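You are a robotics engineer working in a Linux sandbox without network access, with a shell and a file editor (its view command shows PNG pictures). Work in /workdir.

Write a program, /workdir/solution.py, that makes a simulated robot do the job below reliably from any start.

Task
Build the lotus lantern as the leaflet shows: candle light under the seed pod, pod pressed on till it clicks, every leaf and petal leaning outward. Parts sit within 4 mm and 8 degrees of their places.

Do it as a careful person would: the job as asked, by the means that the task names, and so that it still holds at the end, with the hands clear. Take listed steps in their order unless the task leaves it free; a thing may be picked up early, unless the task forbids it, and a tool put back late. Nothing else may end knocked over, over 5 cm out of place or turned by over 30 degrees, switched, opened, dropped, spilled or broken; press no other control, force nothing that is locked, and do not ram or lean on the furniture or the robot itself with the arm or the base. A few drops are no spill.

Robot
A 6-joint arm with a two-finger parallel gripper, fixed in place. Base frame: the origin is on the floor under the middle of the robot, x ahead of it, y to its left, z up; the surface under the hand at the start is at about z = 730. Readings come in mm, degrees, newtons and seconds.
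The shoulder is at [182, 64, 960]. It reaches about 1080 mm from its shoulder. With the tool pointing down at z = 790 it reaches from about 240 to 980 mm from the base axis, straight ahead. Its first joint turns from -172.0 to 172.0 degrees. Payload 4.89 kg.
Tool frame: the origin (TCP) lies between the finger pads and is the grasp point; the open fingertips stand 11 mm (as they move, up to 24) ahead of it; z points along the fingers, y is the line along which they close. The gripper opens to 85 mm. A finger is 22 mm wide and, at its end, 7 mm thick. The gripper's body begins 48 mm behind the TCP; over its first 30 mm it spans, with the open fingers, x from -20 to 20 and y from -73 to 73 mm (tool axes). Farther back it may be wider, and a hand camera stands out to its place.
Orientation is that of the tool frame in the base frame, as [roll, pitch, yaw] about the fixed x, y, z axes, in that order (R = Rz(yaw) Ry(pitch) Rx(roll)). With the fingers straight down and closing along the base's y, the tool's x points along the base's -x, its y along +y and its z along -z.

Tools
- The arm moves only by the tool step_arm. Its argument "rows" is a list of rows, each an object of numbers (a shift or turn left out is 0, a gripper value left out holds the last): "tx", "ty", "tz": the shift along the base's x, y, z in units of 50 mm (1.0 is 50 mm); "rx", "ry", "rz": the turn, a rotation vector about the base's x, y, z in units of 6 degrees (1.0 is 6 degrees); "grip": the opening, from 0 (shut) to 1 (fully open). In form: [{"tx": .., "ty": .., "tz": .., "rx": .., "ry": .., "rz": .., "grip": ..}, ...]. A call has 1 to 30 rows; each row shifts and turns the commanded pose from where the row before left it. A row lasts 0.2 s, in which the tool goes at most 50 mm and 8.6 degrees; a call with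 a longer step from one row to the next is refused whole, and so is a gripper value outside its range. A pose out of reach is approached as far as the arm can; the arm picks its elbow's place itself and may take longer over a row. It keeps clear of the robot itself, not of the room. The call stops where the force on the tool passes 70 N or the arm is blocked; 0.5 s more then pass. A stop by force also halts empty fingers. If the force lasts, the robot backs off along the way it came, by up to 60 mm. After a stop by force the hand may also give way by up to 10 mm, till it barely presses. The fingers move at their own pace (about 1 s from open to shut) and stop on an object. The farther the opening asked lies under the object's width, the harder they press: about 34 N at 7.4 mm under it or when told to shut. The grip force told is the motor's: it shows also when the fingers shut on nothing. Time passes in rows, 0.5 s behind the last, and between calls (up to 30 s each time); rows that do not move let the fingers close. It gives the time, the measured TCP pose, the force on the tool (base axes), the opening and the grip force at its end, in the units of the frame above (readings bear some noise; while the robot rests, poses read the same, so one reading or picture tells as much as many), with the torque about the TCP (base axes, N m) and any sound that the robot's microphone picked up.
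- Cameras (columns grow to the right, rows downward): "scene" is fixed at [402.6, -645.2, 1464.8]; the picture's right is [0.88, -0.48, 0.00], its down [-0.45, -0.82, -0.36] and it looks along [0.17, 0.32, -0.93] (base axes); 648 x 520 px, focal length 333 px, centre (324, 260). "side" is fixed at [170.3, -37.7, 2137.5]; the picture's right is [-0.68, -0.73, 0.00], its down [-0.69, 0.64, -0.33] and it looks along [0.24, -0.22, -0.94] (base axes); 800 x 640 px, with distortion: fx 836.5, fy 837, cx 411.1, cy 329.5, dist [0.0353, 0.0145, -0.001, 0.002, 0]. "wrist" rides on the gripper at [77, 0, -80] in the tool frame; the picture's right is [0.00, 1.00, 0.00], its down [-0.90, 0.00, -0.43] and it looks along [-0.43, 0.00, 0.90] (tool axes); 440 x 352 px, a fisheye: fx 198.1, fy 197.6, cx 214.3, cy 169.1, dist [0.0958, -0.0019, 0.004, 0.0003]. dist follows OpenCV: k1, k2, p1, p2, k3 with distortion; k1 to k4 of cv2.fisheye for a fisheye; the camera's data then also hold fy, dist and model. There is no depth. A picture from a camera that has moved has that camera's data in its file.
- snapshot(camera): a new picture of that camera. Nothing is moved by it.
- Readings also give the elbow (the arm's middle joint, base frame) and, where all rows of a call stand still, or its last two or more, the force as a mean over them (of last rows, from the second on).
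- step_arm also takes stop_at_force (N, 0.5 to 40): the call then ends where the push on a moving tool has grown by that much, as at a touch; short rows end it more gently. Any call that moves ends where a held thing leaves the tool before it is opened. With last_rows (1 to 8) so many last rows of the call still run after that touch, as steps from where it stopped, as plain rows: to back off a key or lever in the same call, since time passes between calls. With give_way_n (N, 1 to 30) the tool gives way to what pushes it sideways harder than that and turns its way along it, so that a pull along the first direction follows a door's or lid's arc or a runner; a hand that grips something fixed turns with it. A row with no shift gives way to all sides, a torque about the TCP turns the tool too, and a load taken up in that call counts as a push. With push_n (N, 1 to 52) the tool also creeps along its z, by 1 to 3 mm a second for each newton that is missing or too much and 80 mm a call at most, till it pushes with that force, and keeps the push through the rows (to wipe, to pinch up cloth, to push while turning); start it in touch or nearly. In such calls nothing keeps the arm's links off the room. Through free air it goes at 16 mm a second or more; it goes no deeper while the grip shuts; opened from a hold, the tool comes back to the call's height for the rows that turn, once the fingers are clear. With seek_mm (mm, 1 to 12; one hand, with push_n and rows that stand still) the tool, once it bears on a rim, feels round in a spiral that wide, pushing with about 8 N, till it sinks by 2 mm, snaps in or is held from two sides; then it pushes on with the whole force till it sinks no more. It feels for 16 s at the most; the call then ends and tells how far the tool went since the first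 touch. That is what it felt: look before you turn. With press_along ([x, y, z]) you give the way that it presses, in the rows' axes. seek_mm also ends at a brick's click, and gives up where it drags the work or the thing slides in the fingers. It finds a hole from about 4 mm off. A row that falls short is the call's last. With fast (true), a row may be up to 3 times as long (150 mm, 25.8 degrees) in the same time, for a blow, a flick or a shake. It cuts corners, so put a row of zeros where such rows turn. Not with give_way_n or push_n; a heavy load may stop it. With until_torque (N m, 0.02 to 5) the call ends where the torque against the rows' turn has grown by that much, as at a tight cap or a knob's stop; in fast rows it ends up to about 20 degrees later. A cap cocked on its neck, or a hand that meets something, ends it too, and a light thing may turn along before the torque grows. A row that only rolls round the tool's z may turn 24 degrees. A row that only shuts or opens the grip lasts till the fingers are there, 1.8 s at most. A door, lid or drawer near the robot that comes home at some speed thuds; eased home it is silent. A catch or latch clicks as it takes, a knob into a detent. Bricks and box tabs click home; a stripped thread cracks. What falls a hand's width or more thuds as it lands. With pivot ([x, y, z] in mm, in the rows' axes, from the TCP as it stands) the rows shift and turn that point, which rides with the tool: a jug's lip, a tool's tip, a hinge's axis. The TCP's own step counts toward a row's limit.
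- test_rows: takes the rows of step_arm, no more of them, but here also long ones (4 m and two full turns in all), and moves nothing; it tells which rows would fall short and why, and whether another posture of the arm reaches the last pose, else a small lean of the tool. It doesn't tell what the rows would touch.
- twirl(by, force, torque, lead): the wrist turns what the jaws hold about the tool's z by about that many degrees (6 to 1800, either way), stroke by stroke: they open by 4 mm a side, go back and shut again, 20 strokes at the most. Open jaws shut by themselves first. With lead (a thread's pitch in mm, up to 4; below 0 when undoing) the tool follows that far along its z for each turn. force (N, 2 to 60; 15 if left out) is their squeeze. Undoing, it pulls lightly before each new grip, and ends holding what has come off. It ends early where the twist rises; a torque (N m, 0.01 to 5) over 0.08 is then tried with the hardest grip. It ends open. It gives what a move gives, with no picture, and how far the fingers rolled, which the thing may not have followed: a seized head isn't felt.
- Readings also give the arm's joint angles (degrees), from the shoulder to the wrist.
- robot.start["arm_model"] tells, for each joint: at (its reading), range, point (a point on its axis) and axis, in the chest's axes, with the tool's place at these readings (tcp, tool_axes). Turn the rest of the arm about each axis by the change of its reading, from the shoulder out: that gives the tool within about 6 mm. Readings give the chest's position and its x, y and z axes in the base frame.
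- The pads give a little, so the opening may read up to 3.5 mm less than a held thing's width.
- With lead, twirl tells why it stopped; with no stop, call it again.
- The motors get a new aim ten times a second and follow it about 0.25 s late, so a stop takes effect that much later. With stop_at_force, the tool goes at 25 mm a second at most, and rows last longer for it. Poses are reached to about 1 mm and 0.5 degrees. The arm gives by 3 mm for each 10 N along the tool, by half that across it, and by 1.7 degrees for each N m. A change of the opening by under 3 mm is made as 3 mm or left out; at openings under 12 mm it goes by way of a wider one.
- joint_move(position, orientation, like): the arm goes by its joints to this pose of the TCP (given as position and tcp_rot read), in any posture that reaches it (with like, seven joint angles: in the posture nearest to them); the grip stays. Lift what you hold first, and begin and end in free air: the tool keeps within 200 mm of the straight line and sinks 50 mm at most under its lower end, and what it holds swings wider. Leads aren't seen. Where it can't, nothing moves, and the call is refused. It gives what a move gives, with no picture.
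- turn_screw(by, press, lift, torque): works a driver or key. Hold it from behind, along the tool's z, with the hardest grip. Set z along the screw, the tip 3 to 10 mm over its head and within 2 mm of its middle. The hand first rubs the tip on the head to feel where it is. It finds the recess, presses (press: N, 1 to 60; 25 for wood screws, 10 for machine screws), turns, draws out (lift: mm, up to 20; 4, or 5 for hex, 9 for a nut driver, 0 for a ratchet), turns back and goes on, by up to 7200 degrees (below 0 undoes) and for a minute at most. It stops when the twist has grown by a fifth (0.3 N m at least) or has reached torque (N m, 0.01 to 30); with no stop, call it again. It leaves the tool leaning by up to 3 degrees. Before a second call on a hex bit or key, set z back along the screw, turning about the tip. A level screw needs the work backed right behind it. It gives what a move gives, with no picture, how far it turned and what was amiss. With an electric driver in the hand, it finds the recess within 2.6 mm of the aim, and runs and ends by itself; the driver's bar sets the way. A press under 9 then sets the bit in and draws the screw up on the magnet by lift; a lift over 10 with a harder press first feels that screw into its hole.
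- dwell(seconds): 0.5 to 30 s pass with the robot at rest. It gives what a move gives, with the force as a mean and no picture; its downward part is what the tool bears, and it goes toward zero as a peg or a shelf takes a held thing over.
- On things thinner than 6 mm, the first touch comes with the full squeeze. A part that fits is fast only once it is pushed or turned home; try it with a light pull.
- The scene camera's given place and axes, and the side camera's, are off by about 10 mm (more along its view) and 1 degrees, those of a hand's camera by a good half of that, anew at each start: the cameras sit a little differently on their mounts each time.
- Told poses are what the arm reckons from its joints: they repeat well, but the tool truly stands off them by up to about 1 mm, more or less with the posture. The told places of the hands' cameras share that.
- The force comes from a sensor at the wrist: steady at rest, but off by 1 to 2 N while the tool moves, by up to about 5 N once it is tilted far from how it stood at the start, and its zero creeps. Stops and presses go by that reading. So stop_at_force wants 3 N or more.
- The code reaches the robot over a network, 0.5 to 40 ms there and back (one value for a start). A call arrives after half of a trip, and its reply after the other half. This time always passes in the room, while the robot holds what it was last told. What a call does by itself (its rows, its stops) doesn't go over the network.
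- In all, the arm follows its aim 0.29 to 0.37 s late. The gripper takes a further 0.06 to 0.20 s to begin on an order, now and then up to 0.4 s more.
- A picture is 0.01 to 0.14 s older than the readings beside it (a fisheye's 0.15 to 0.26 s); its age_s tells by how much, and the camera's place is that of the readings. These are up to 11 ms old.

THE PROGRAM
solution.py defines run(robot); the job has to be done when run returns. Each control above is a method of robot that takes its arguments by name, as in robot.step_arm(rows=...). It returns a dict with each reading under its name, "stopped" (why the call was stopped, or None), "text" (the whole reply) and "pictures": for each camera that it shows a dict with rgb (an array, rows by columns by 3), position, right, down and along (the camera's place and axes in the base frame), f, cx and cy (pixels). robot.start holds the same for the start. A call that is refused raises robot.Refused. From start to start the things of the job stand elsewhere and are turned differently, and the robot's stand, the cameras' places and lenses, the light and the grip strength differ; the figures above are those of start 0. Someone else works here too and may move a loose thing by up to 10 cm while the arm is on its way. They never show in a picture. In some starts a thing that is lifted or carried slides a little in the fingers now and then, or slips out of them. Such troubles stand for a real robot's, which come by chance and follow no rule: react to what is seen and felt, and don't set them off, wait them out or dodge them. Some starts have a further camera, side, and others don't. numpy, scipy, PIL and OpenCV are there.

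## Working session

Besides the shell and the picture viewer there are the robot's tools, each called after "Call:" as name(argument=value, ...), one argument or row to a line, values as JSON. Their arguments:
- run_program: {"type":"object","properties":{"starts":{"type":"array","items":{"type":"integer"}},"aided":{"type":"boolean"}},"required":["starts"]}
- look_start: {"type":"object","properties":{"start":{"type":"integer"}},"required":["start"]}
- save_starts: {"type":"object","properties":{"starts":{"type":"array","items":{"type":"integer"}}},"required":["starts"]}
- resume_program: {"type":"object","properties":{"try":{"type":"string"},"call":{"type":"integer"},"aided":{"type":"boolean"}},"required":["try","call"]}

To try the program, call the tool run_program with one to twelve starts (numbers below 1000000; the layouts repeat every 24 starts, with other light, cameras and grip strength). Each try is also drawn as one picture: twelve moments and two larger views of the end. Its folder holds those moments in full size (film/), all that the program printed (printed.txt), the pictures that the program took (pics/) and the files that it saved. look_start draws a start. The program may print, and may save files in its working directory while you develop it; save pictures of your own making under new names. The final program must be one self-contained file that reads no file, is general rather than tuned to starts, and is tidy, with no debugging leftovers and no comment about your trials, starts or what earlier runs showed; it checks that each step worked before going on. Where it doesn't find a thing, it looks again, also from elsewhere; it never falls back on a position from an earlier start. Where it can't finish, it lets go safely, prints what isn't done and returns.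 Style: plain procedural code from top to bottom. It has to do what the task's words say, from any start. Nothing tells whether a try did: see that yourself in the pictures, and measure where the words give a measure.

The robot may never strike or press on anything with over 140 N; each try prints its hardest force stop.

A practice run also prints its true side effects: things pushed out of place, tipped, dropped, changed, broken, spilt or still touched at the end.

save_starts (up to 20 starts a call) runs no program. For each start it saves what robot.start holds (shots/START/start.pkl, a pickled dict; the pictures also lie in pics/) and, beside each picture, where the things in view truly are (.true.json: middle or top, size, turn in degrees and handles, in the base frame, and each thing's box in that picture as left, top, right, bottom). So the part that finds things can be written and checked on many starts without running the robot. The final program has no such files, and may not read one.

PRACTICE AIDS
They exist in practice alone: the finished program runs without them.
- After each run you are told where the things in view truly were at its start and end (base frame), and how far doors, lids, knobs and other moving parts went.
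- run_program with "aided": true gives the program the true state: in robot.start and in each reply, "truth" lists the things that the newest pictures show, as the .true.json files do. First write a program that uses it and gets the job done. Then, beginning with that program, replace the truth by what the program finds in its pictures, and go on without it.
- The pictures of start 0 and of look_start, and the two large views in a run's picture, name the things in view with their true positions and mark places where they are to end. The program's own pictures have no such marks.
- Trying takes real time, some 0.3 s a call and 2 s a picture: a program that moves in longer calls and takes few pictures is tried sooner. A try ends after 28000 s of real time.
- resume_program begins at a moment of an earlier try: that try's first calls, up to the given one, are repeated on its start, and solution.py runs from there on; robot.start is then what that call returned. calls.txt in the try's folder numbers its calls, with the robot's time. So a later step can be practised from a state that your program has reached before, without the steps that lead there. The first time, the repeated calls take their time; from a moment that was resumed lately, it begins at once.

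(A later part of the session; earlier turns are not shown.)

```bash
cd /workdir && cat src/f_plan.py
```

```text
# ---------------------------------------------------------------- keeping clear

CAMERA_BALLS = np.array([(82.0, 0.0, -92.0), (50.0, 0.0, -105.0)])
ROOM = 4.0  # the least angle to keep from a joint's limit
TIGHT = 0.8  # the least room for the fingers
HOVER = 55.0  # how far over its goal the hand stops to look
MOST_LEAN = 78.0  # of the hand, from straight down


def hand_gap(tool, width, cloud):
    """How near the hand comes to the points; its upper parts are taken as a little larger than they are."""
    points = (cloud - tool[:3, 3]) @ tool[:3, :3]
    points = points[(points[:, 2] < finger_tip(width) + 15) & (np.abs(points[:, 1]) < 90)]
    least = min(np.linalg.norm(points - ball, axis=1).min(initial=49) - 34 for ball in CAMERA_BALLS)
    across, flat = np.abs(points[:, 0]), np.c_[np.abs(points[:, 1]), points[:, 2]]
    for (half, outline), extra in zip(hand_pieces(width), (0, 0, 0, 1.5, 0, 3)):
        near = (across < half + 15) & (np.abs(flat - outline.mean(0)) < np.ptp(outline, axis=0) / 2 + 18).all(1)
        if near.any():
            normals = unit(np.roll(outline, -1, 0) - outline)[:, ::-1] * (-1, 1)
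            beside = (flat[near] @ normals.T - (outline * normals).sum(1)).max(1)
            least = min(least, np.maximum(beside, across[near] - half).min() - extra)
    return least


def finger_ends(tools, widths):
    """Points on the ends of both fingers, for each tool pose with its opening."""
    spots = grid([-11, 0, 11], [0, 7], [0]) + np.stack([0 * widths, widths / 2, finger_tip(widths)], -1)[..., None, :]
    return apply_all(tools, np.concatenate([spots, spots * (1, -1, 1)], -2))


def body_height(tools):
    """How high the hand's body and camera are above the bench."""
    body = np.vstack([grid([-38, 38], [-42, 42], [-63]), grid([-14, 14], [-65, 65], [-28])])
    return np.minimum(apply_all(tools, body)[..., 2].min(-1), apply_all(tools, CAMERA_BALLS)[..., 2].min(-1) - 32) - TABLE


def arm_room(job, tools):
    """The arm's room at tool poses: to its joints' limits in degrees, or to the bench and tall things in mm."""
    _, room, bends = posture(tools)
    links = np.concatenate([bends, apply_all(tools, np.array([(0.0, 0.0, -170.0)]))], -2)
    spots = np.concatenate([links[..., 1:, :] + share * (links[..., :-1, :] - links[..., 1:, :]) for share in (0, .2, .5)], -2)
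    away = np.minimum(job["tall"].query(spots, distance_upper_bound=110)[0], spots[..., 2] - TABLE - 25)
    return np.minimum(room, away.min(-1) - 68)


def fixed_things(job):
    return job["fixtures"] + [thing("base", job["base"])]


def everything(job, but=None):
    return fixed_things(job) + [part for part in job["parts"] if part is not but]


def note_tall_things(job):
    """What the arm has to pass over or round. The other kit's place, beyond its stand, counts as taken."""
    clouds = [each["cloud"][::5] for each in everything(job)]
    for stand in job["fixtures"][2:3]:
        side = np.sign(apply(inverse(job["bench"]), stand["centre"])[1])
        clouds.append(apply(stand["pose"], block((-200, 80, 0), (200, 400, 240), 20.0) * (1, side, 1)))
    cloud = np.vstack(clouds)
    job["tall"] = cKDTree(cloud[cloud[:, 2] > TABLE + 25])


def cloud_near(things, point, reach):
    cloud = np.vstack([each["cloud"] for each in things] + [np.zeros((0, 3))])
    away = np.linalg.norm(cloud - point, axis=1)
    return cloud[(away < reach) & ((away < 110) | (cloud[:, 2] > TABLE + 20))]


def lantern(job, places):
    """Parts as they sit in the lantern, for (kind, number) of their places."""
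    return [thing(kind, job["base"] @ seat(kind, number) @ turn(y=SAG * (kind in RINGS)), seat=number)
            for kind, number in places]


def covered(cloud, things, way):
    """Whether a part's points would meet one of the things if they were moved that way."""
    flat = np.eye(3) - np.outer(way, way) / (way @ way)
    tree = cKDTree(cloud @ flat)
    for other in things:
        away, nearest = tree.query(other["cloud"] @ flat, distance_upper_bound=2.0)
        ahead = (other["cloud"][np.isfinite(away)] - cloud[nearest[np.isfinite(away)]]) @ unit(way)
        if np.sum((ahead > 1) & (ahead < 130)) > max(4, 0.5 * len(ahead)):
            return True
    return False


def ways_out(job, part, around):
    """The free ways to lift a part off: straight up and, on or under the lantern's petals, slanting outward."""
    others, offset = [each for each in around if each["kind"] in COUNTS], (part["centre"] - job["base"][:3, 3]) * (1, 1, 0)
    if not covered(part["cloud"], others, UP):
        yield UP
    if "seat" not in part and np.linalg.norm(offset) < 200 and any("seat" in each and each["kind"] in RINGS for each in others):
        for out, up in ((0.5, 1.0), (1.1, 0.9), (1.4, 0.5), (1.5, 0.2)):
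            for swerve in (0, -40, 40):
                way = out * apply(turn(z=swerve), unit(offset)) + up * UP
                if not covered(part["cloud"] + UP, around, way) and not covered(part["cloud"] + HOVER * way, others, UP):
                    yield way


# ---------------------------------------------------------------- choosing a grip

EASY = 6.0  # the most that a grip may cost to be taken without more ado


def grip_family(point, width, flaw, rolls, skews, offsets, depths):
    """Ways to close on a part at a point: tool poses in the part's frame, the width there, and how poor each is."""
    tilt, side, roll, skew, offset, depth = grid(np.arange(-172, 181, 8), [0, 180], rolls, skews, offsets, depths).T
    naught, axes = np.zeros(len(tilt)), np.eye(6)
    ahead = finger_tip(width) - depth - np.abs(np.sin(np.radians(roll))) * width / 2
    tools = (shift(*point) @ motions(np.outer(180 - tilt, axes[4])) @ motions(np.outer(roll, axes[3]))
             @ motions(np.c_[offset, naught, -ahead, naught, naught, side + skew]))
    hold = np.clip(10 - np.abs(offset), 2.5, depth)
    poor = flaw - 0.6 + 6 / hold + 3.5 / depth + 0.05 * np.abs(offset) + (roll ** 2 + skew ** 2) * width / 8000 + 0.4 * (side > 0)
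    return tools, naught + width, poor


def possible_grips(kind):
    """Grips that are good for fitting a part (petals: rim to rim, where they are widest), and all that will carry it."""
    point, width = SHAPES[kind]["grip"], SHAPES[kind]["width"]
    if kind in RINGS:
        families = [grip_family(point, width, 0, [0, -7, 7], [0], [0, -2, 2, -4, 4, -5.5, 5.5, -7, 7], [2.5, 3.3, 4.2, 5.5, 7]),
                    grip_family(point, width, 0.5, np.arange(-24, 25, 8), [0, -18, 18], [0, -5, 5, -9, 9], [1.2, 2.5, 5])]
        tools, widths, poor = grip_family(point, width + 1, 1, [0, -8, 8], [0], [0, -6, 6], [3, 6])
        families += [(about(point, turn(*angle * SHAPES[kind]["rest"][2, :3])) @ tools, widths, poor + abs(angle) / 25)
                     for angle in ((-48, -36, -24, -12, 12, 24, 36, 48) if kind == "green" else (-14, 14))]
        families += [grip_family(z * UP, 2 * TAB[1], 0.5, np.arange(-30, 31, 15), [0], [0], [2.5, 4, 6]) for z in (1, 7, 13)]
    else:
        families = [grip_family(point, width, 0, [0], [0], [0, -5, 5], [6, 10, 15])]
    return {"fit": families[0], "carry": [np.concatenate(each) for each in zip(*families)]}


def leaning(tools):
    return np.degrees(np.arccos(np.clip(-tools[..., 2, 2], -1, 1)))


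def over_bench(tools, widths):
    """Which of the tool poses point downward and keep the hand off the bench."""
    fit = leaning(tools) < MOST_LEAN
    fit[fit] = (finger_ends(tools[fit], widths[fit])[..., 2].min(-1) > TABLE) & (body_height(tools[fit]) > 4)
    return fit


def grip_costs(job, tools, widths, obstacles, beyond=np.inf):
    """How awkward tool poses are: infinite where the hand plainly has no room, and at least beyond where the arm hasn't."""
    costs, widths = np.full(tools.shape[:-2], np.inf), np.broadcast_to(widths, tools.shape[:-2])
    fit = over_bench(tools, widths)
    for spare, rise in ((1, 0), (2, 5), (2, 11), (10, 9)):
        ends = finger_ends(tools[fit], widths[fit] + spare) + rise * UP
        fit[fit] = np.isinf(obstacles.query(ends, distance_upper_bound=1.7)[0]).all(-1)
    for centres, radius in ((grid([0], [-52, 52], [-74]), 12), (np.array([(0, 0, -100), CAMERA_BALLS[0]]), 33)):
        fit[fit] = np.isinf(obstacles.query(apply_all(tools[fit], centres), distance_upper_bound=radius)[0]).all(-1)
    room = arm_room(job, tools[fit])
    costs[fit] = (leaning(tools[fit]) / 45) ** 3 + np.where(room > ROOM, 1.5 * ramp(room, 20, ROOM), beyond + (ROOM - room) / 8)
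    return costs


def way_off(tool, way):
    """The way nearest to a given one that keeps a part in the middle between the open fingers."""
    return np.linalg.norm(way) * unit(way - (way @ tool[:3, 1]) * tool[:3, 1])


def hand_room(tool, width, own, around, way=UP):
    """The room for the hand to come, close on a part and lift it (or the reverse), and the best opening for that."""
    room = 5.0
    for rise in (0, 15, 35, 60):
        room = min(room, hand_gap(shift(*rise * way) @ tool, width, around))
        if room < TIGHT:
            return room, None
    openings, off = width + np.array([3.5, 6.0, 10.0, 15.0]), way_off(tool, way)
    rooms = [min(hand_gap(tool, opening, around) + 1.2, 1.2 * hand_gap(tool, opening, own)) for opening in openings]
    opening, room = openings[np.argmax(rooms)], min(room, max(rooms))
    for stop in [12 * off, 35 * off] + [HOVER * off + rise * UP for rise in (0, 25, 50) if way is not UP]:
        lifted = shift(*stop) @ tool
        room = min(room, hand_gap(lifted, opening, around) + 1.2, 1.2 * hand_gap(lifted, opening, own), 40 * off[2])
    return room, opening


def crowding(room):
    return np.where(room < TIGHT, np.inf, 5 * ramp(room, 5, TIGHT) ** 3)


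def apart(tools, tool):
    """About how far the hand's parts lie from each other in two poses."""
    return np.linalg.norm((tools - tool)[..., :3, :] * (40, 40, 40, 1), axis=(-1, -2))


def tried_before(job, poses):
    """Extra costs for poses like those aimed at before without getting a part into the lantern."""
    return sum(3.5 * ramp(apart(poses, tried), 60, 10) for tried in job["tried"])


def choose_grip(job, part, purpose, goals, around, way):
    """The best grip to lift a part off that way that also lets it be set down at one of the goal poses, or None."""
    kind, poses = part["kind"], part["pose"][None]
    if not len(goals):
        return None
    if kind not in RINGS:
        spins = np.arange(0, 180, 15) if abs(poses[0, 2, 2]) > 0.95 else [heading(poses[0, 2])]
        poses = level_poses(poses[0], [0], [0], spins)
    downward = (GRIPS[kind][purpose][0][:, :3, 2] @ -goals[:, 2, :3].T).max(1) > np.cos(np.radians(MOST_LEAN))
    grips, widths, poor = (each[downward] for each in GRIPS[kind][purpose])
    takes = poses[:, None] @ grips
    take_costs = grip_costs(job, takes, widths, tree_near(around, part["centre"], 160)) + poor
    usable = np.argsort(take_costs.min(0))[:min(1000, np.isfinite(take_costs).any(0).sum())]
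    if not len(usable):
        return None
    grips, widths, tools = grips[usable], widths[usable], (takes[:, usable], goals[:, None] @ grips[usable])
    costs = (take_costs[:, usable] + tried_before(job, tools[0]),
             grip_costs(job, tools[1], widths, tree_near(around, goals[0, :3, 3], 230)) + tried_before(job, tools[1]))
    # The room at both ends is worked out only for the grips that still look best; it also tells about their neighbours.
    extras, openings, clouds = [np.zeros_like(cost) for cost in costs], ({}, {}), {}
    while len(openings[0]) + len(openings[1]) < 700:
        sums = costs[0] + extras[0], costs[1] + extras[1]
        totals = sums[0].min(0) + sums[1].min(0)
        grip = totals.argmin()
        if np.isinf(totals[grip]):
            break
        ends = [(each[:, grip].argmin(), grip) for each in sums]
        if ends[0] in openings[0] and ends[1] in openings[1]:
            return {"tool": tools[0][ends[0]], "width": widths[grip], "opening": openings[0][ends[0]],
                    "held": inverse(grips[grip]), "purpose": purpose, "cost": sums[0][ends[0]], "way": way}
        end = int(ends[0] in openings[0])
        row, tool = ends[end][0], tools[end][ends[end]]
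        if (end, row) not in clouds:
            own = apply((poses, goals)[end][row], SHAPES[kind]["cloud"])
            clouds[end, row] = own, cloud_near(around, tool[:3, 3], 210)
        room, openings[end][ends[end]] = hand_room(tool, widths[grip], *clouds[end, row], UP if end else way)
        similar = crowding(max(room, -1.2) + 0.3 * (apart(tools[end][row], tool) + np.abs(widths - widths[grip])))
        similar[[other for at, other in openings[end] if at == row and other != grip]] = 0
        extras[end][row] = np.maximum(extras[end][row], similar)
    return None


def choose_goal(job, goals, extras=0.0):
    """The goal pose at which the part in the hand is best set down, with the opening to let it go, or None."""
    kind, held = job["load"]
    tools, around, best = goals @ inverse(held), everything(job), (np.inf, None)
    room = arm_room(job, tools)
    costs = extras + np.where((room > ROOM - 2) & (body_height(tools) > 0), 1.5 * ramp(room, 20, ROOM), np.inf)
    costs += np.linalg.norm(goals[:, :3, 3] - job["tool"][:3, 3], axis=1) / 150 + tried_before(job, tools)
    costs += np.abs(posture(tools)[0][:, 5] - posture(job["tool"])[0][5]) / 400
    for number in np.argsort(costs):
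        if costs[number] < best[0]:
            clouds = apply(goals[number], SHAPES[kind]["cloud"]), cloud_near(around, tools[number, :3, 3], 210)
            room, opening = hand_room(tools[number], job["width"], *clouds)
            if costs[number] + crowding(room + 1.2) < best[0]:
                best = costs[number] + crowding(room + 1.2), (number, opening or job["width"] + 3.5)
    return best[1]


def bare_places(job, part, count):
    """Free spots on the bench near a part, well within reach and away from the lantern, the other kit and the wall."""
    cells = job["bare"].data[::3]
    cells = cells[job["bare"].query_ball_point(cells, 70, return_length=True) > 170]
    others = cKDTree(np.vstack([each["cloud"][::3, :2] for each in everything(job, part)]))
    room, reach = others.query(cells[:, :2])[0], np.linalg.norm(cells[:, :2] - AXIS[:2], axis=1)
    costs = np.linalg.norm(cells - part["centre"], axis=1)
    costs += 12 * np.maximum(90 - room, 0) + 6 * np.maximum(np.abs(reach - 590) - 150, 0)
    costs[(room < 60) | (np.linalg.norm(cells - job["base"][:3, 3], axis=1) < 230)] = np.inf
    for fixture, berth in zip(job["fixtures"][2:4], (130, 200)):
        costs[np.isfinite(fixture["tree"].query(cells, distance_upper_bound=berth)[0])] = np.inf
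    places = []
    while len(places) < count and np.isfinite(costs).any():
        places.append(np.r_[cells[costs.argmin(), :2], TABLE])
        costs[np.linalg.norm(cells - places[-1], axis=1) < 80] = np.inf
    return places


def resting_poses(kind, places, attitude):
    """Poses in which a part touches the bench at the places, turned every way."""
    shape = SHAPES[kind]
    lowest = apply(attitude, shape["cloud"])[:, 2].min()
    attitude = shift(*-apply(attitude, shape["centre"])[:2], -lowest) @ attitude
    return np.reshape([level_poses(shift(*place), [0], [0], np.arange(0, 360, 30)) for place in places], (-1, 4, 4)) @ attitude


def handy_poses(job, part):
    """Ways to lay a part down on the bare bench, the best first: each has poses, and how unhandy they are for the next grip.

    A petal that lies overturned can't be laid right side up at once; it is stood up so that it tips over the right way.
    """
    kind, shape = part["kind"], SHAPES[part["kind"]]
    if kind not in RINGS:
        attitudes = [(shape["rest"], [0]), (turn(y=88), [-45])]
    elif part["pose"][2, :3] @ shape["rest"][2, :3] > 0.2:
        attitudes = [(shape["rest"], [12, 38])]
    else:
        attitudes = [(turn(y=tip) @ shape["rest"], []) for tip in (0, -35, 35, -52, 52, -66, 66)]
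        attitudes.append((shape["overturned"], [60, 75]))
    places, ways = bare_places(job, part, 4), []
    for attitude, tilts in attitudes:
        poses = resting_poses(kind, places, attitude)
        extras = 5 * ramp(apart(poses, part["pose"]), 100, 30)
        for side, tilt in enumerate(tilts):
            grip = shift(*shape["grip"]) @ turn(y=180 - tilt) @ turn(z=180 * side) @ shift(z=-18)
            extras += 3 * (arm_room(job, poses @ grip) < ROOM + 1)
        ways.append((poses, extras))
    return ways


def choose_carry(job, part, around):
    """The best way to take a part and lay it down handier, or None."""
    best, handy = None, handy_poses(job, part)
    for way in ways_out(job, part, around):
        plan = next(filter(None, (choose_grip(job, part, "carry", goals, around, way) for goals, _ in handy)), None)
        if plan and (not best or plan["cost"] < best["cost"] - 1):
            best = plan
        if best and best["cost"] < EASY:
            break
    return best


# ---------------------------------------------------------------- pushing a petal free

FARTHEST = 1070.0  # nothing is pushed farther from the arm's axes than this


def push_courses(job, part, obstacles):
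    """How a lying petal goes when it is pushed at its edge: the point touched, its motions after each 5 mm, and the risk.

    A slanted push may slip, and then drives the petal square to its edge; far out, that must not be away from the arm.
    """
    shape, pose, courses = SHAPES[part["kind"]], part["pose"], []
    outline = np.vstack([shape["rim"][0] - 3.5 * shape["rim"][2], shape["rib"][0][::2], grid([0], [-4, 4], [0, 6, 12, 18])])
    outline = apply(pose, outline) + 3 * UP
    outline, middle = outline[obstacles.query(outline)[0] > 3.2], apply(pose, 0.7 * shape["centre"])
    points, _, outward = np.hstack([shape["rim"][:, 2::4], shape["tab"][:, [1, 4, 7, 10, 13]] * (-1, 1, 1)])
    points, outward = np.vstack([points, shape["rim"][0, -1]]), np.vstack([outward, shape["rib"][1, -1]])

    def has_room(motion):
        moved = apply(motion, outline)
        return (obstacles.query(moved, distance_upper_bound=3)[0].min() > 2.4 and job["table"].find_simplex(moved[:, :2]).min() >= 0
                and np.linalg.norm(apply(motion, middle) - AXIS) < max(np.linalg.norm(middle - AXIS) + 4, FARTHEST))

    for point, out in zip(apply(pose, points), outward @ pose[:3, :3].T):
        square, point = unit(-out * (1, 1, 0)), np.maximum(point, (-np.inf, -np.inf, TABLE + 3))
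        for slant in (0, -20, 20) + (-40, 40) * bool(out @ pose[:3, 2] < -0.99):
            way = apply(turn(z=slant), square)
            risk = abs(slant) / 30 + 6 * ramp(np.linalg.norm(middle - AXIS), 1000, 1080) * max(square @ unit(middle - AXIS), 0)
            spin = np.cross(point - middle, way)[2] / 28 ** 2
            step = 5 * np.r_[way, 0, 0, np.degrees(spin)] / np.linalg.norm(way + spin * np.cross(UP, point - middle))
            course = [np.eye(4)]
            for count in range(1, 13):
                onward = (nudge(course[-1], apply(course[-1], middle), step + np.r_[aside * np.cross(UP, way), 0, 0, twist])
                          for aside, twist in grid([0, 1.2, -1.2], [0, 1.5, -1.5]))
                course.append(next((each for each in onward if has_room(each)), None))
                if course[-1] is None:
                    break
                step[:3] = apply(turn(z=step[5]), step[:3])
                if count in (2, 4, 7, 12):
                    courses.append((point, np.array(course), risk))
    return courses


def grip_troubles(job, kind, poses, obstacles):
    """How hard a part would be to take in poses that differ by level motions: low where many good grips are open."""
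    grips, widths, poor = GRIPS[kind]["carry"]
    some = np.random.default_rng(3).permutation(np.flatnonzero(over_bench(poses[0] @ grips, widths) & (poor < 5)))[:300]
    costs = np.array([grip_costs(job, pose @ grips[some], widths[some] + 4, obstacles, 3.0) + poor[some] for pose in poses])
    places = apply_all(poses, SHAPES[kind]["centre"][None])[:, 0]
    tall = cKDTree(np.vstack([each["cloud"][::3, :2] for each in job["fixtures"][:4]]))
    return (2 * ramp(obstacles.query(places)[0], 65, 20) + 8 * ramp(tall.query(places[:, :2])[0], 120, 0)
            + 6 * ramp(np.linalg.norm(places - AXIS, axis=1), 850, 1150) - np.log(np.exp(-costs).sum(1) + 1e-5))


def fingertip_poses():
    """Poses of the shut hand, leaning and turned every way, that put the lowest part of its fingertips at the origin."""
    lean, toward, spin = grid([3, 16, 28, 38, 46, 54, 62], np.arange(0, 360, 20), np.arange(0, 360, 45)).T
    axes = np.eye(6)
    tools = motions(np.outer(toward, axes[5])) @ motions(np.outer(180 + lean, axes[4])) @ motions(np.outer(spin, axes[5]))
    ends = finger_ends(tools, np.zeros(len(tools)))
    lowest = ends[..., 2].min(1, keepdims=True)
    weights = np.exp((lowest - ends[..., 2]) / 3)
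    tools[:, :3, 3] = -np.c_[np.einsum("nk,nki->ni", weights, ends[..., :2]) / weights.sum(1, keepdims=True), lowest]
    return tools


def push_start(job, part, point, path, obstacles, cloud):
    """The best pose of the shut hand for pushing a part at a point along a path of shifts, and its cost."""
    depths = np.unique(np.minimum([3.0, 6.0, 12.0], point[2] - TABLE - 0.8))
    back, best = -unit(path[1]), (np.inf, None)
    tools = np.vstack([shift(*point - depth * UP) @ FINGERTIP_POSES for depth in depths])
    costs = sum(grip_costs(job, shift(*stop + 12 * back) @ tools, 0.0, obstacles) for stop in path[[0, -1]])
    costs += np.repeat(5 / depths, len(FINGERTIP_POSES)) + 0.5 * np.abs(tools[:, 2, 0] * tools[:, 2, 1]) + tried_before(job, tools)
    for number in np.argsort(costs)[:min(40, np.isfinite(costs).sum())]:
        starts = (shift(*away * back) @ tools[number] for away in range(5, 40, 3))
        tool = next((start for start in starts if hand_gap(start, 0.0, part["cloud"]) > 2.5), None)
        if tool is not None and arm_room(job, tool) > ROOM - 2 and all(hand_gap(shift(*stop) @ tool, 0.0, cloud) > 1.2 for stop in path):
            if all(hand_room(shift(*stop) @ tool, 0.0, cloud[:0], cloud)[1] for stop in path[[0, -1]]):
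                return costs[number], tool
    return best


def choose_push(job, part, around, gain):
    """The best way to push a lying petal so that it gets easier to take by the gain at least, or None."""
    kind = part["kind"]
    if kind not in RINGS or part["pose"][2, 2] > 0.95:
        return None
    obstacles, cloud = tree_near(around, part["centre"], 180), cloud_near(around, part["centre"], 260)
    courses = push_courses(job, part, obstacles)
    ends = np.array([course[-1] @ part["pose"] for _, course, _ in courses] + [part["pose"]])
    troubles = grip_troubles(job, kind, ends, obstacles) + ([risk for _, _, risk in courses] + [0])
    present, best = troubles[-1], (np.inf, None)
    for number in np.argsort(troubles[:-1]):
        if troubles[number] > min(present - gain, best[0] - 0.3):
            break
        point, course, _ = courses[number]
        path = apply_all(course, point[None])[:, 0] - point
        cost, tool = push_start(job, part, point, path, obstacles, cloud)
        if troubles[number] + cost / 2 < best[0]:
            plan = {"purpose": "push", "tool": tool, "opening": 0.0, "path": path + 3 * unit(path[1]), "end": ends[number]}
            best = troubles[number] + cost / 2, plan
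    return best[1]


FINGERTIP_POSES = fingertip_poses()
GRIPS = {kind: possible_grips(kind) for kind in COUNTS}
```

```bash
cd /workdir && cat src/g_look.py
```

```text
# ---------------------------------------------------------------- getting about

HAND_BALLS = np.vstack([grid([0], [-47, -24, 0, 24, 47], [8, -14], [16]), grid([0], [-56, -20, 20, 56], [-40, -70], [24]),
                        (0, 0, -115, 56), np.r_[CAMERA_BALLS[0], 34]])
AIR = 14.0  # the least room for moves through the air
LOW_FLOOR, HIGH_FLOOR = TABLE + 48, TABLE + 112  # the hand keeps above these: when it knows the bench, and when not


def air_room(job, tools):
    """How far the hand and its load stay from everything at these tool poses."""
    balls = HAND_BALLS
    if job["load"]:
        cloud = apply(job["load"][1], SHAPES[job["load"][0]]["cloud"][::25])
        balls = np.vstack([balls, np.c_[cloud, np.full(len(cloud), 4.0)]])
    centres = apply_all(tools, balls[:, :3])
    away = np.minimum(job["tall"].query(centres, distance_upper_bound=75)[0], centres[..., 2] - job["floor"])
    return (away - balls[:, 3]).min(-1)


def raised(pose, level):
    """The pose lifted to a level, and drawn toward the middle of the arm's range where it has to be."""
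    pose = shift(z=max(level - pose[2, 3], 0)) @ pose
    outward = (posture(pose)[2][-1] - AXIS) * (1, 1, 0)
    for _ in range(12):
        if posture(pose)[1] < 1:
            pose = shift(*8 * np.sign(550 - np.linalg.norm(outward)) * unit(outward)) @ pose
    return pose


def route(job, goal):
    """A low and clear way to the goal: up, across and down. A load is kept over the bench and beside the lantern."""
    start, best = job["aim"], (np.inf, None)
    for rise in range(0, 361, 30):
        ends = [raised(pose, min(start[2, 3], goal[2, 3]) + rise) for pose in (start, goal)]
        for bow in (0, 0.2, -0.2, 0.45, -0.45):
            if rise + 100 * abs(bow) >= best[0]:
                break
            tools = sweep(*ends, bow)
            cost = rise + 100 * abs(bow) + 100 * max(AIR - air_room(job, tools).min(), 0)
            cost += 300 * max(1 - arm_room(job, tools).min(), 0)
            if job["load"]:
                cost += 20 * np.sum(np.linalg.norm(tools[:, :2, 3] - job["base"][:2, 3], axis=1) < 140)
                cost += 60 * np.sum(job["table"].find_simplex(tools[:, :2, 3]) < 0)
            best = min(best, (cost, tools), key=lambda each: each[0])
    tools = best[1]
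    up, down = line(start, tools[0], 40), line(tools[-1], goal, 35)
    return up * (not np.allclose(start, tools[0])) + list(tools[1:]) + down * (not np.allclose(goal, tools[-1]))


def travel(job, goal, opening=None):
    return send(job, route(job, goal), opening, rest=2)


# ---------------------------------------------------------------- looking

def look(job):
    """A wrist picture. The arm rests in free air for it, so its reading also corrects the reckoned aim."""
    aim, tool = job["aim"], job["tool"]
    job["aim"] = nudge(aim, aim[:3, 3], 0.4 * np.r_[(tool - aim)[:3, 3], turn_between(aim, tool)])
    view = make_view(job["robot"].snapshot(camera="wrist")["pictures"]["wrist"])
    view.update(tool=tool, width=job["width"])
    mount(job, view)
    return read_colours(job, view) if "wood" in job else view


def viewing_pose(job, point, direction, distance, facing):
    """A free pose from which the wrist camera sees a point from about that direction and distance."""
    spin, down, aside, farther, swerve = grid(np.arange(0, 360, 20), [2, 14, 24], [-22, 0, 22], [1, 1.15, 1.4, 1.7, 2.2],
                                              [0, 0.3, -0.3, 0.7, 1.2]).T
    toward = unit(unit(direction) + np.outer(swerve, unit((AXIS - point) * (1, 1, 0))))
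    level = motions(np.outer(spin + (facing or heading(job["aim"][:3, 0])), np.eye(6)[5])) @ turn(x=180)
    sight = unit(np.c_[-np.tan(np.radians(down)), np.tan(np.radians(aside)), np.ones(len(spin))])
    sight = np.einsum("nij,nj->ni", level[:, :3, :3], sight)
    lean = np.degrees(np.arccos(np.clip(-(sight * toward).sum(1), -1, 1)))
    steps = np.c_[point + toward * distance * farther[:, None], unit(np.cross(toward, sight)) * lean[:, None]]
    tools = motions(steps) @ level @ shift(*-job["eye"][:3, 3])
    angles, room, _ = posture(tools)
    costs = 6 * np.abs(swerve) + 6 * farther + (lean / 30) ** 2 + 99 * (room < ROOM + 3)
    if facing is None:
        costs += np.abs(angles[:, 5] - posture(job["aim"])[0][5]) / 70 + np.hypot(down - 14, aside) / 60
    else:
        costs += np.minimum(spin, 360 - spin) / 25 + np.hypot(down - 14, aside) / 15
    order = np.argsort(costs)
    for chunk in np.split(order, [20, 100, 400, 1200]):
        free = (arm_room(job, tools[chunk]) > ROOM + 3) & (air_room(job, tools[chunk]) > AIR)
        if free.any():
            return tools[chunk[free.argmax()]]
    return job["aim"]


def look_at(job, point, direction, distance, facing=None):
    travel(job, viewing_pose(job, point, direction, distance, facing), None if job["load"] else 85)
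    return look(job)


def look_around(job, point, count, slant, distance):
    """Pictures of a point from several sides."""
    sides = apply(turn(z=heading((job["aim"] @ job["eye"])[:3, 3] - point)), circle(slant, 1, count))
    return [look_at(job, point, side, distance) for side in sides]


def find_base(job):
    """Finds the base and fits the wrist camera's mounting to it. Gives the far and the near pictures, or None."""
    told = job["eye"]
    first = [make_view(picture) for name, picture in job["robot"].start["pictures"].items() if name != "side"]
    for place in 2 * spot_base(first, job["tool"][:3, 3], 900, 3):
        facing, job["eye"] = heading(AXIS - place), told
        far = [look_at(job, place, apply(turn(z=facing), (0.25, 0, 1)), 435, facing)]
        place = spot_base(far, place, 240, 1)[0]
        for side in (-150, 150):
            far.append(look_at(job, place + apply(turn(z=facing), (0, side, 0)), apply(turn(z=facing), (0.25, 0, 1)), 435, facing))
        near = [look_at(job, place + 45 * UP, apply(turn(z=facing), (x, y, 1)), 205, facing + spin - 15)
                for spin, x, y in ((-120, 0, 0), (-40, 0, 0.4), (0, 0.45, 0), (40, 0, -0.4), (120, 0, 0))]
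        if calibrate(job, near, first_base(job, near, place)) > 0.4:
            measure_wood(job, near)
            return [[read_colours(job, mount(job, view)) for view in views] for views in (far, near)]
    return None


def look_over_bench(job, stagger=0.0):
    """Pictures of the whole work place, from above anything that may stand there."""
    job["floor"], bench = HIGH_FLOOR, job["bench"]
    rows = (-200, (-330, -110, 110, 330)), (-30, (360, 180, -180, -360)), (130, (-330, -110, 110, 330))
    views = [look_at(job, apply(bench, (x - stagger, y - stagger, 0)), UP - 0.25 * bench[:3, 0], 300, heading(-bench[:3, 0]))
             for x, ys in rows for y in ys]
    job["floor"] = LOW_FLOOR
    return views


def get_bearings(job):
    """Finds the base, the leaflets, the racks and the parts. Tells whether the base is there."""
    found = find_base(job)
    if not found:
        return False
    far, near = found
    find_bench(job, far)
    note_tall_things(job)
    views = near + look_over_bench(job)
    calibrate(job, [view for view in far + views if unit((view["pose"] - job["base"])[:3, 3])[2] > 0.68])
    for view in far + views:
        mount(job, view)
    find_fixtures(job, far + views)
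    find_table(job, far + views)
    update_parts(job, views, apply(job["bench"], (-30, -40, 0)), (370, 500))
    return True


def loose_parts(job):
    return [part for part in job["parts"] if "seat" not in part]


def second_look(job, views, part, **options):
    """The part as fitted to new pictures, with its merit there and the share of it that nothing hides."""
    shape = SHAPES[part["kind"]]
    others = tree_near(everything(job, part), part["centre"], 130)
    pose, quality = refine(job, views, part["kind"], part["pose"], others, **options)
    shown = np.mean([unhidden(view, apply(part["pose"], shape["hulls"][0][::5]), others) for view in views])
    merit = quality + likeness(views, shape, pose[None])[0] - oddness(shape, pose[None], job["base"])[0]
    return thing(part["kind"], pose, quality=quality, merit=merit, shown=shown)


def free_seats(job, kind):
    taken = [part.get("seat") for part in job["parts"] if part["kind"] == kind]
    return [number for number in range(COUNTS[kind]) if number not in taken]


def sits_right(job, part, number):
    """Whether a part is within the allowed distance and angle of a place in the lantern."""
    off = inverse(job["base"] @ seat(part["kind"], number)) @ part["pose"]
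    outward = part["kind"] not in RINGS or off[0, 0] > 0.9
    return outward and np.linalg.norm(apply(off, 12 * UP) - 12 * UP) < 3.8 and off[2, 2] > np.cos(np.radians(7.8))


def track_rack(job, views, rack):
    """A rack as it stands in new pictures; it is loose, and may have been moved."""
    kind, level = rack["kind"], np.diag([.5, .5, 99, 99, 99, 1])
    views, others = best_views(views, rack["centre"], 6), tree_near(job["parts"], rack["centre"], 200)
    pose, quality = refine(job, views, kind, rack["pose"], others, prior=level)
    if quality < 0.45:
        poses = level_poses(rack["pose"], np.arange(-42, 43, 6), np.arange(-42, 43, 6), np.arange(-15, 16, 3))
        poses, _ = search(views, SHAPES[kind], poses, (2, 2, 0, 0, 0, 1), 3)
        pose, quality = refine(job, views, kind, poses[0], others, prior=level)
    return thing(kind, pose) if quality >= 0.45 else rack


def update_parts(job, views, middle, half):
    """Brings the racks and the list of parts up to date for a rectangle about a place on the bench."""
    job["fixtures"][4:] = [track_rack(job, views, rack) if rack["tree"].query(middle)[0] < 0.7 * half[1] else rack
                           for rack in job["fixtures"][4:]]
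    sure, doubted = [], []
    for part in job["parts"]:
        offset = np.abs((part["centre"] - middle) @ job["bench"][:3, :2])
        if "seat" in part or (offset > np.subtract(half, 45)).any():
            sure.append(part)
            continue
        near, aside = best_views(views, part["centre"], 6), offset.max() > 20
        seen = second_look(job, near, part)
        if seen["merit"] > SURE - 0.1:
            (sure if seen["merit"] > (SURE if aside else SURE + 0.25) else doubted).append(seen)
        elif seen["shown"] < 0.5 or (aside and likeness(near, SHAPES[part["kind"]], part["pose"][None])[0] > 0.1):
            doubted.append(part)
    parts = find_parts(job, views, sure, middle, half, SURE)
    for part in doubted:
        same = [other["centre"] for other in parts if other["kind"] == part["kind"]]
        if len(same) < COUNTS[part["kind"]] and all(np.linalg.norm(part["centre"] - centre) > 25 for centre in same):
            parts.append(part)
    job["parts"] = find_parts(job, views, parts, middle, half, LIKELY)
    for part in loose_parts(job):
        for number in free_seats(job, part["kind"]):
            if part["kind"] != "pod" and sits_right(job, part, number):
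                part["seat"] = number
    set_base(job, job["base"])


def inspect(job, point):
    update_parts(job, look_around(job, point, 3, 0.42, 180), point, (160, 160))
    job["focus"], job["fresh"] = point, True


def survey(job, stagger):
    update_parts(job, look_over_bench(job, stagger), apply(job["bench"], (-40, -60, 0)), (460, 620))
    if len(job["parts"]) < sum(COUNTS.values()):
        middle = job["base"][:3, 3] + 50 * UP
        update_parts(job, look_around(job, middle, 5, 0.7, 230), middle, (200, 200))


def set_base(job, base):
    """Notes the base's pose; the parts that sit in it go with it."""
    seated = [(part["kind"], part["seat"]) for part in job["parts"] if "seat" in part]
    job["base"] = base if base[:3, 0] @ job["base"][:3, 0] > 0 else base @ turn(z=180)
    job["parts"] = loose_parts(job) + lantern(job, seated)
    note_tall_things(job)


def track_base(job, views):
    """Fits the base's place and turn to the socket rims that still show. Tells whether it is seen there."""
    base, held, moved = job["base"], np.diag([1, 1, 999, 999, 999, 2.0]), np.zeros(6)
    load = [thing(job["load"][0], job["tool"] @ job["load"][1])] if job["load"] else []
    others = tree_near(job["parts"] + load, base[:3, 3] + 80 * UP, 190)
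    shown = np.concatenate([unhidden(view, apply(base, SOCKET_EDGES[0]), others) for view in views])
    for reach in (3.0, 2.0, 1.5, 1.5):
        points, rates, misses, weights = (np.concatenate(each) for each in zip(*[rim_edges(view, base, reach) for view in views]))
        step = solve(motion_rows(points, rates, base[:3, 3]), misses, weights * shown, 0.3 * reach, held, -held @ moved)
        base, moved = nudge(base, base[:3, 3], step), moved + step
    quality = np.sum(weights * shown * (np.abs(misses) < 0.7)) / max(shown.sum(), 30)
    if quality > 0.3:
        set_base(job, base)
    return quality > 0.3


def find_base_again(job):
    views, base = look_around(job, job["base"][:3, 3] + 45 * UP, 3, 0.25, 240), job["base"]
    if track_base(job, views):
        return True
    for view in views:
        set_base(job, guess_base(view, base[:3, 3], 105))
        if track_base(job, views):
            return True
        set_base(job, base)
    return False


def see_load(job, view, margin=0.0):
    """Fits the held part's pose in the hand to a picture, if that beats the known pose by the margin. Gives the quality.

    A white petal's rim is too vague to tell its distance from the camera, so that is left as it is.
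    """
    (kind, held), tool = job["load"], view["tool"]
    shape, known = SHAPES[kind], tool @ held
    others, pivot = tree_near(job["parts"], known[:3, 3], 130), apply(held, shape["grip"])
    blind = np.r_[unit(pivot - job["eye"][:3, 3]), 0, 0, 0] * (kind == "white")
    prior = np.vstack([np.diag([1.2, 2, 1.2] + ([0.6, 0.3, 0.6] if kind in RINGS else [5, 2, 5])), 10 * blind])
    prior = prior @ np.kron(np.eye(2), tool[:3, :3].T)
    kept = refine(job, [view], kind, known, others, (1.5,), 8 * prior)[1]
    fits = [refine(job, [view], kind, known, others, prior=prior)]
    if kind in RINGS and fits[0][1] < 0.9:
        steps = grid(np.arange(-9, 10, 3), [0], np.arange(-4, 9, 4), [-12, 0, 12], np.arange(-40, 41, 8), [-12, 0, 12])
        steps -= np.outer(steps @ blind, blind)
        poses = tool @ about(pivot, motions(steps)) @ held
        scores = likeness([view], shape, poses) - 0.002 * np.linalg.norm(steps * (3, 3, 5, 1, 1, 1), axis=1)
        starts = {*np.argsort(-scores)[:5], *[(scores + (steps[:, 4] == pitch)).argmax() for pitch in (-16, -8, 0, 8, 16)]}
        fits += [refine(job, [view], kind, poses[start], others, (5.0, 4.0, 3.0, 2.0, 1.5, 1.5), 0.6 * prior) for start in starts]
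    pose, quality = max(fits, key=lambda fit: fit[1] - 0.2 * np.tanh(gap(fit[0], known, shape["hulls"][-1]) / 8))
    if quality > 0.4 and (not margin or quality > kept + margin):
        job["load"] = kind, inverse(tool) @ pose
    return max(quality, kept)
```

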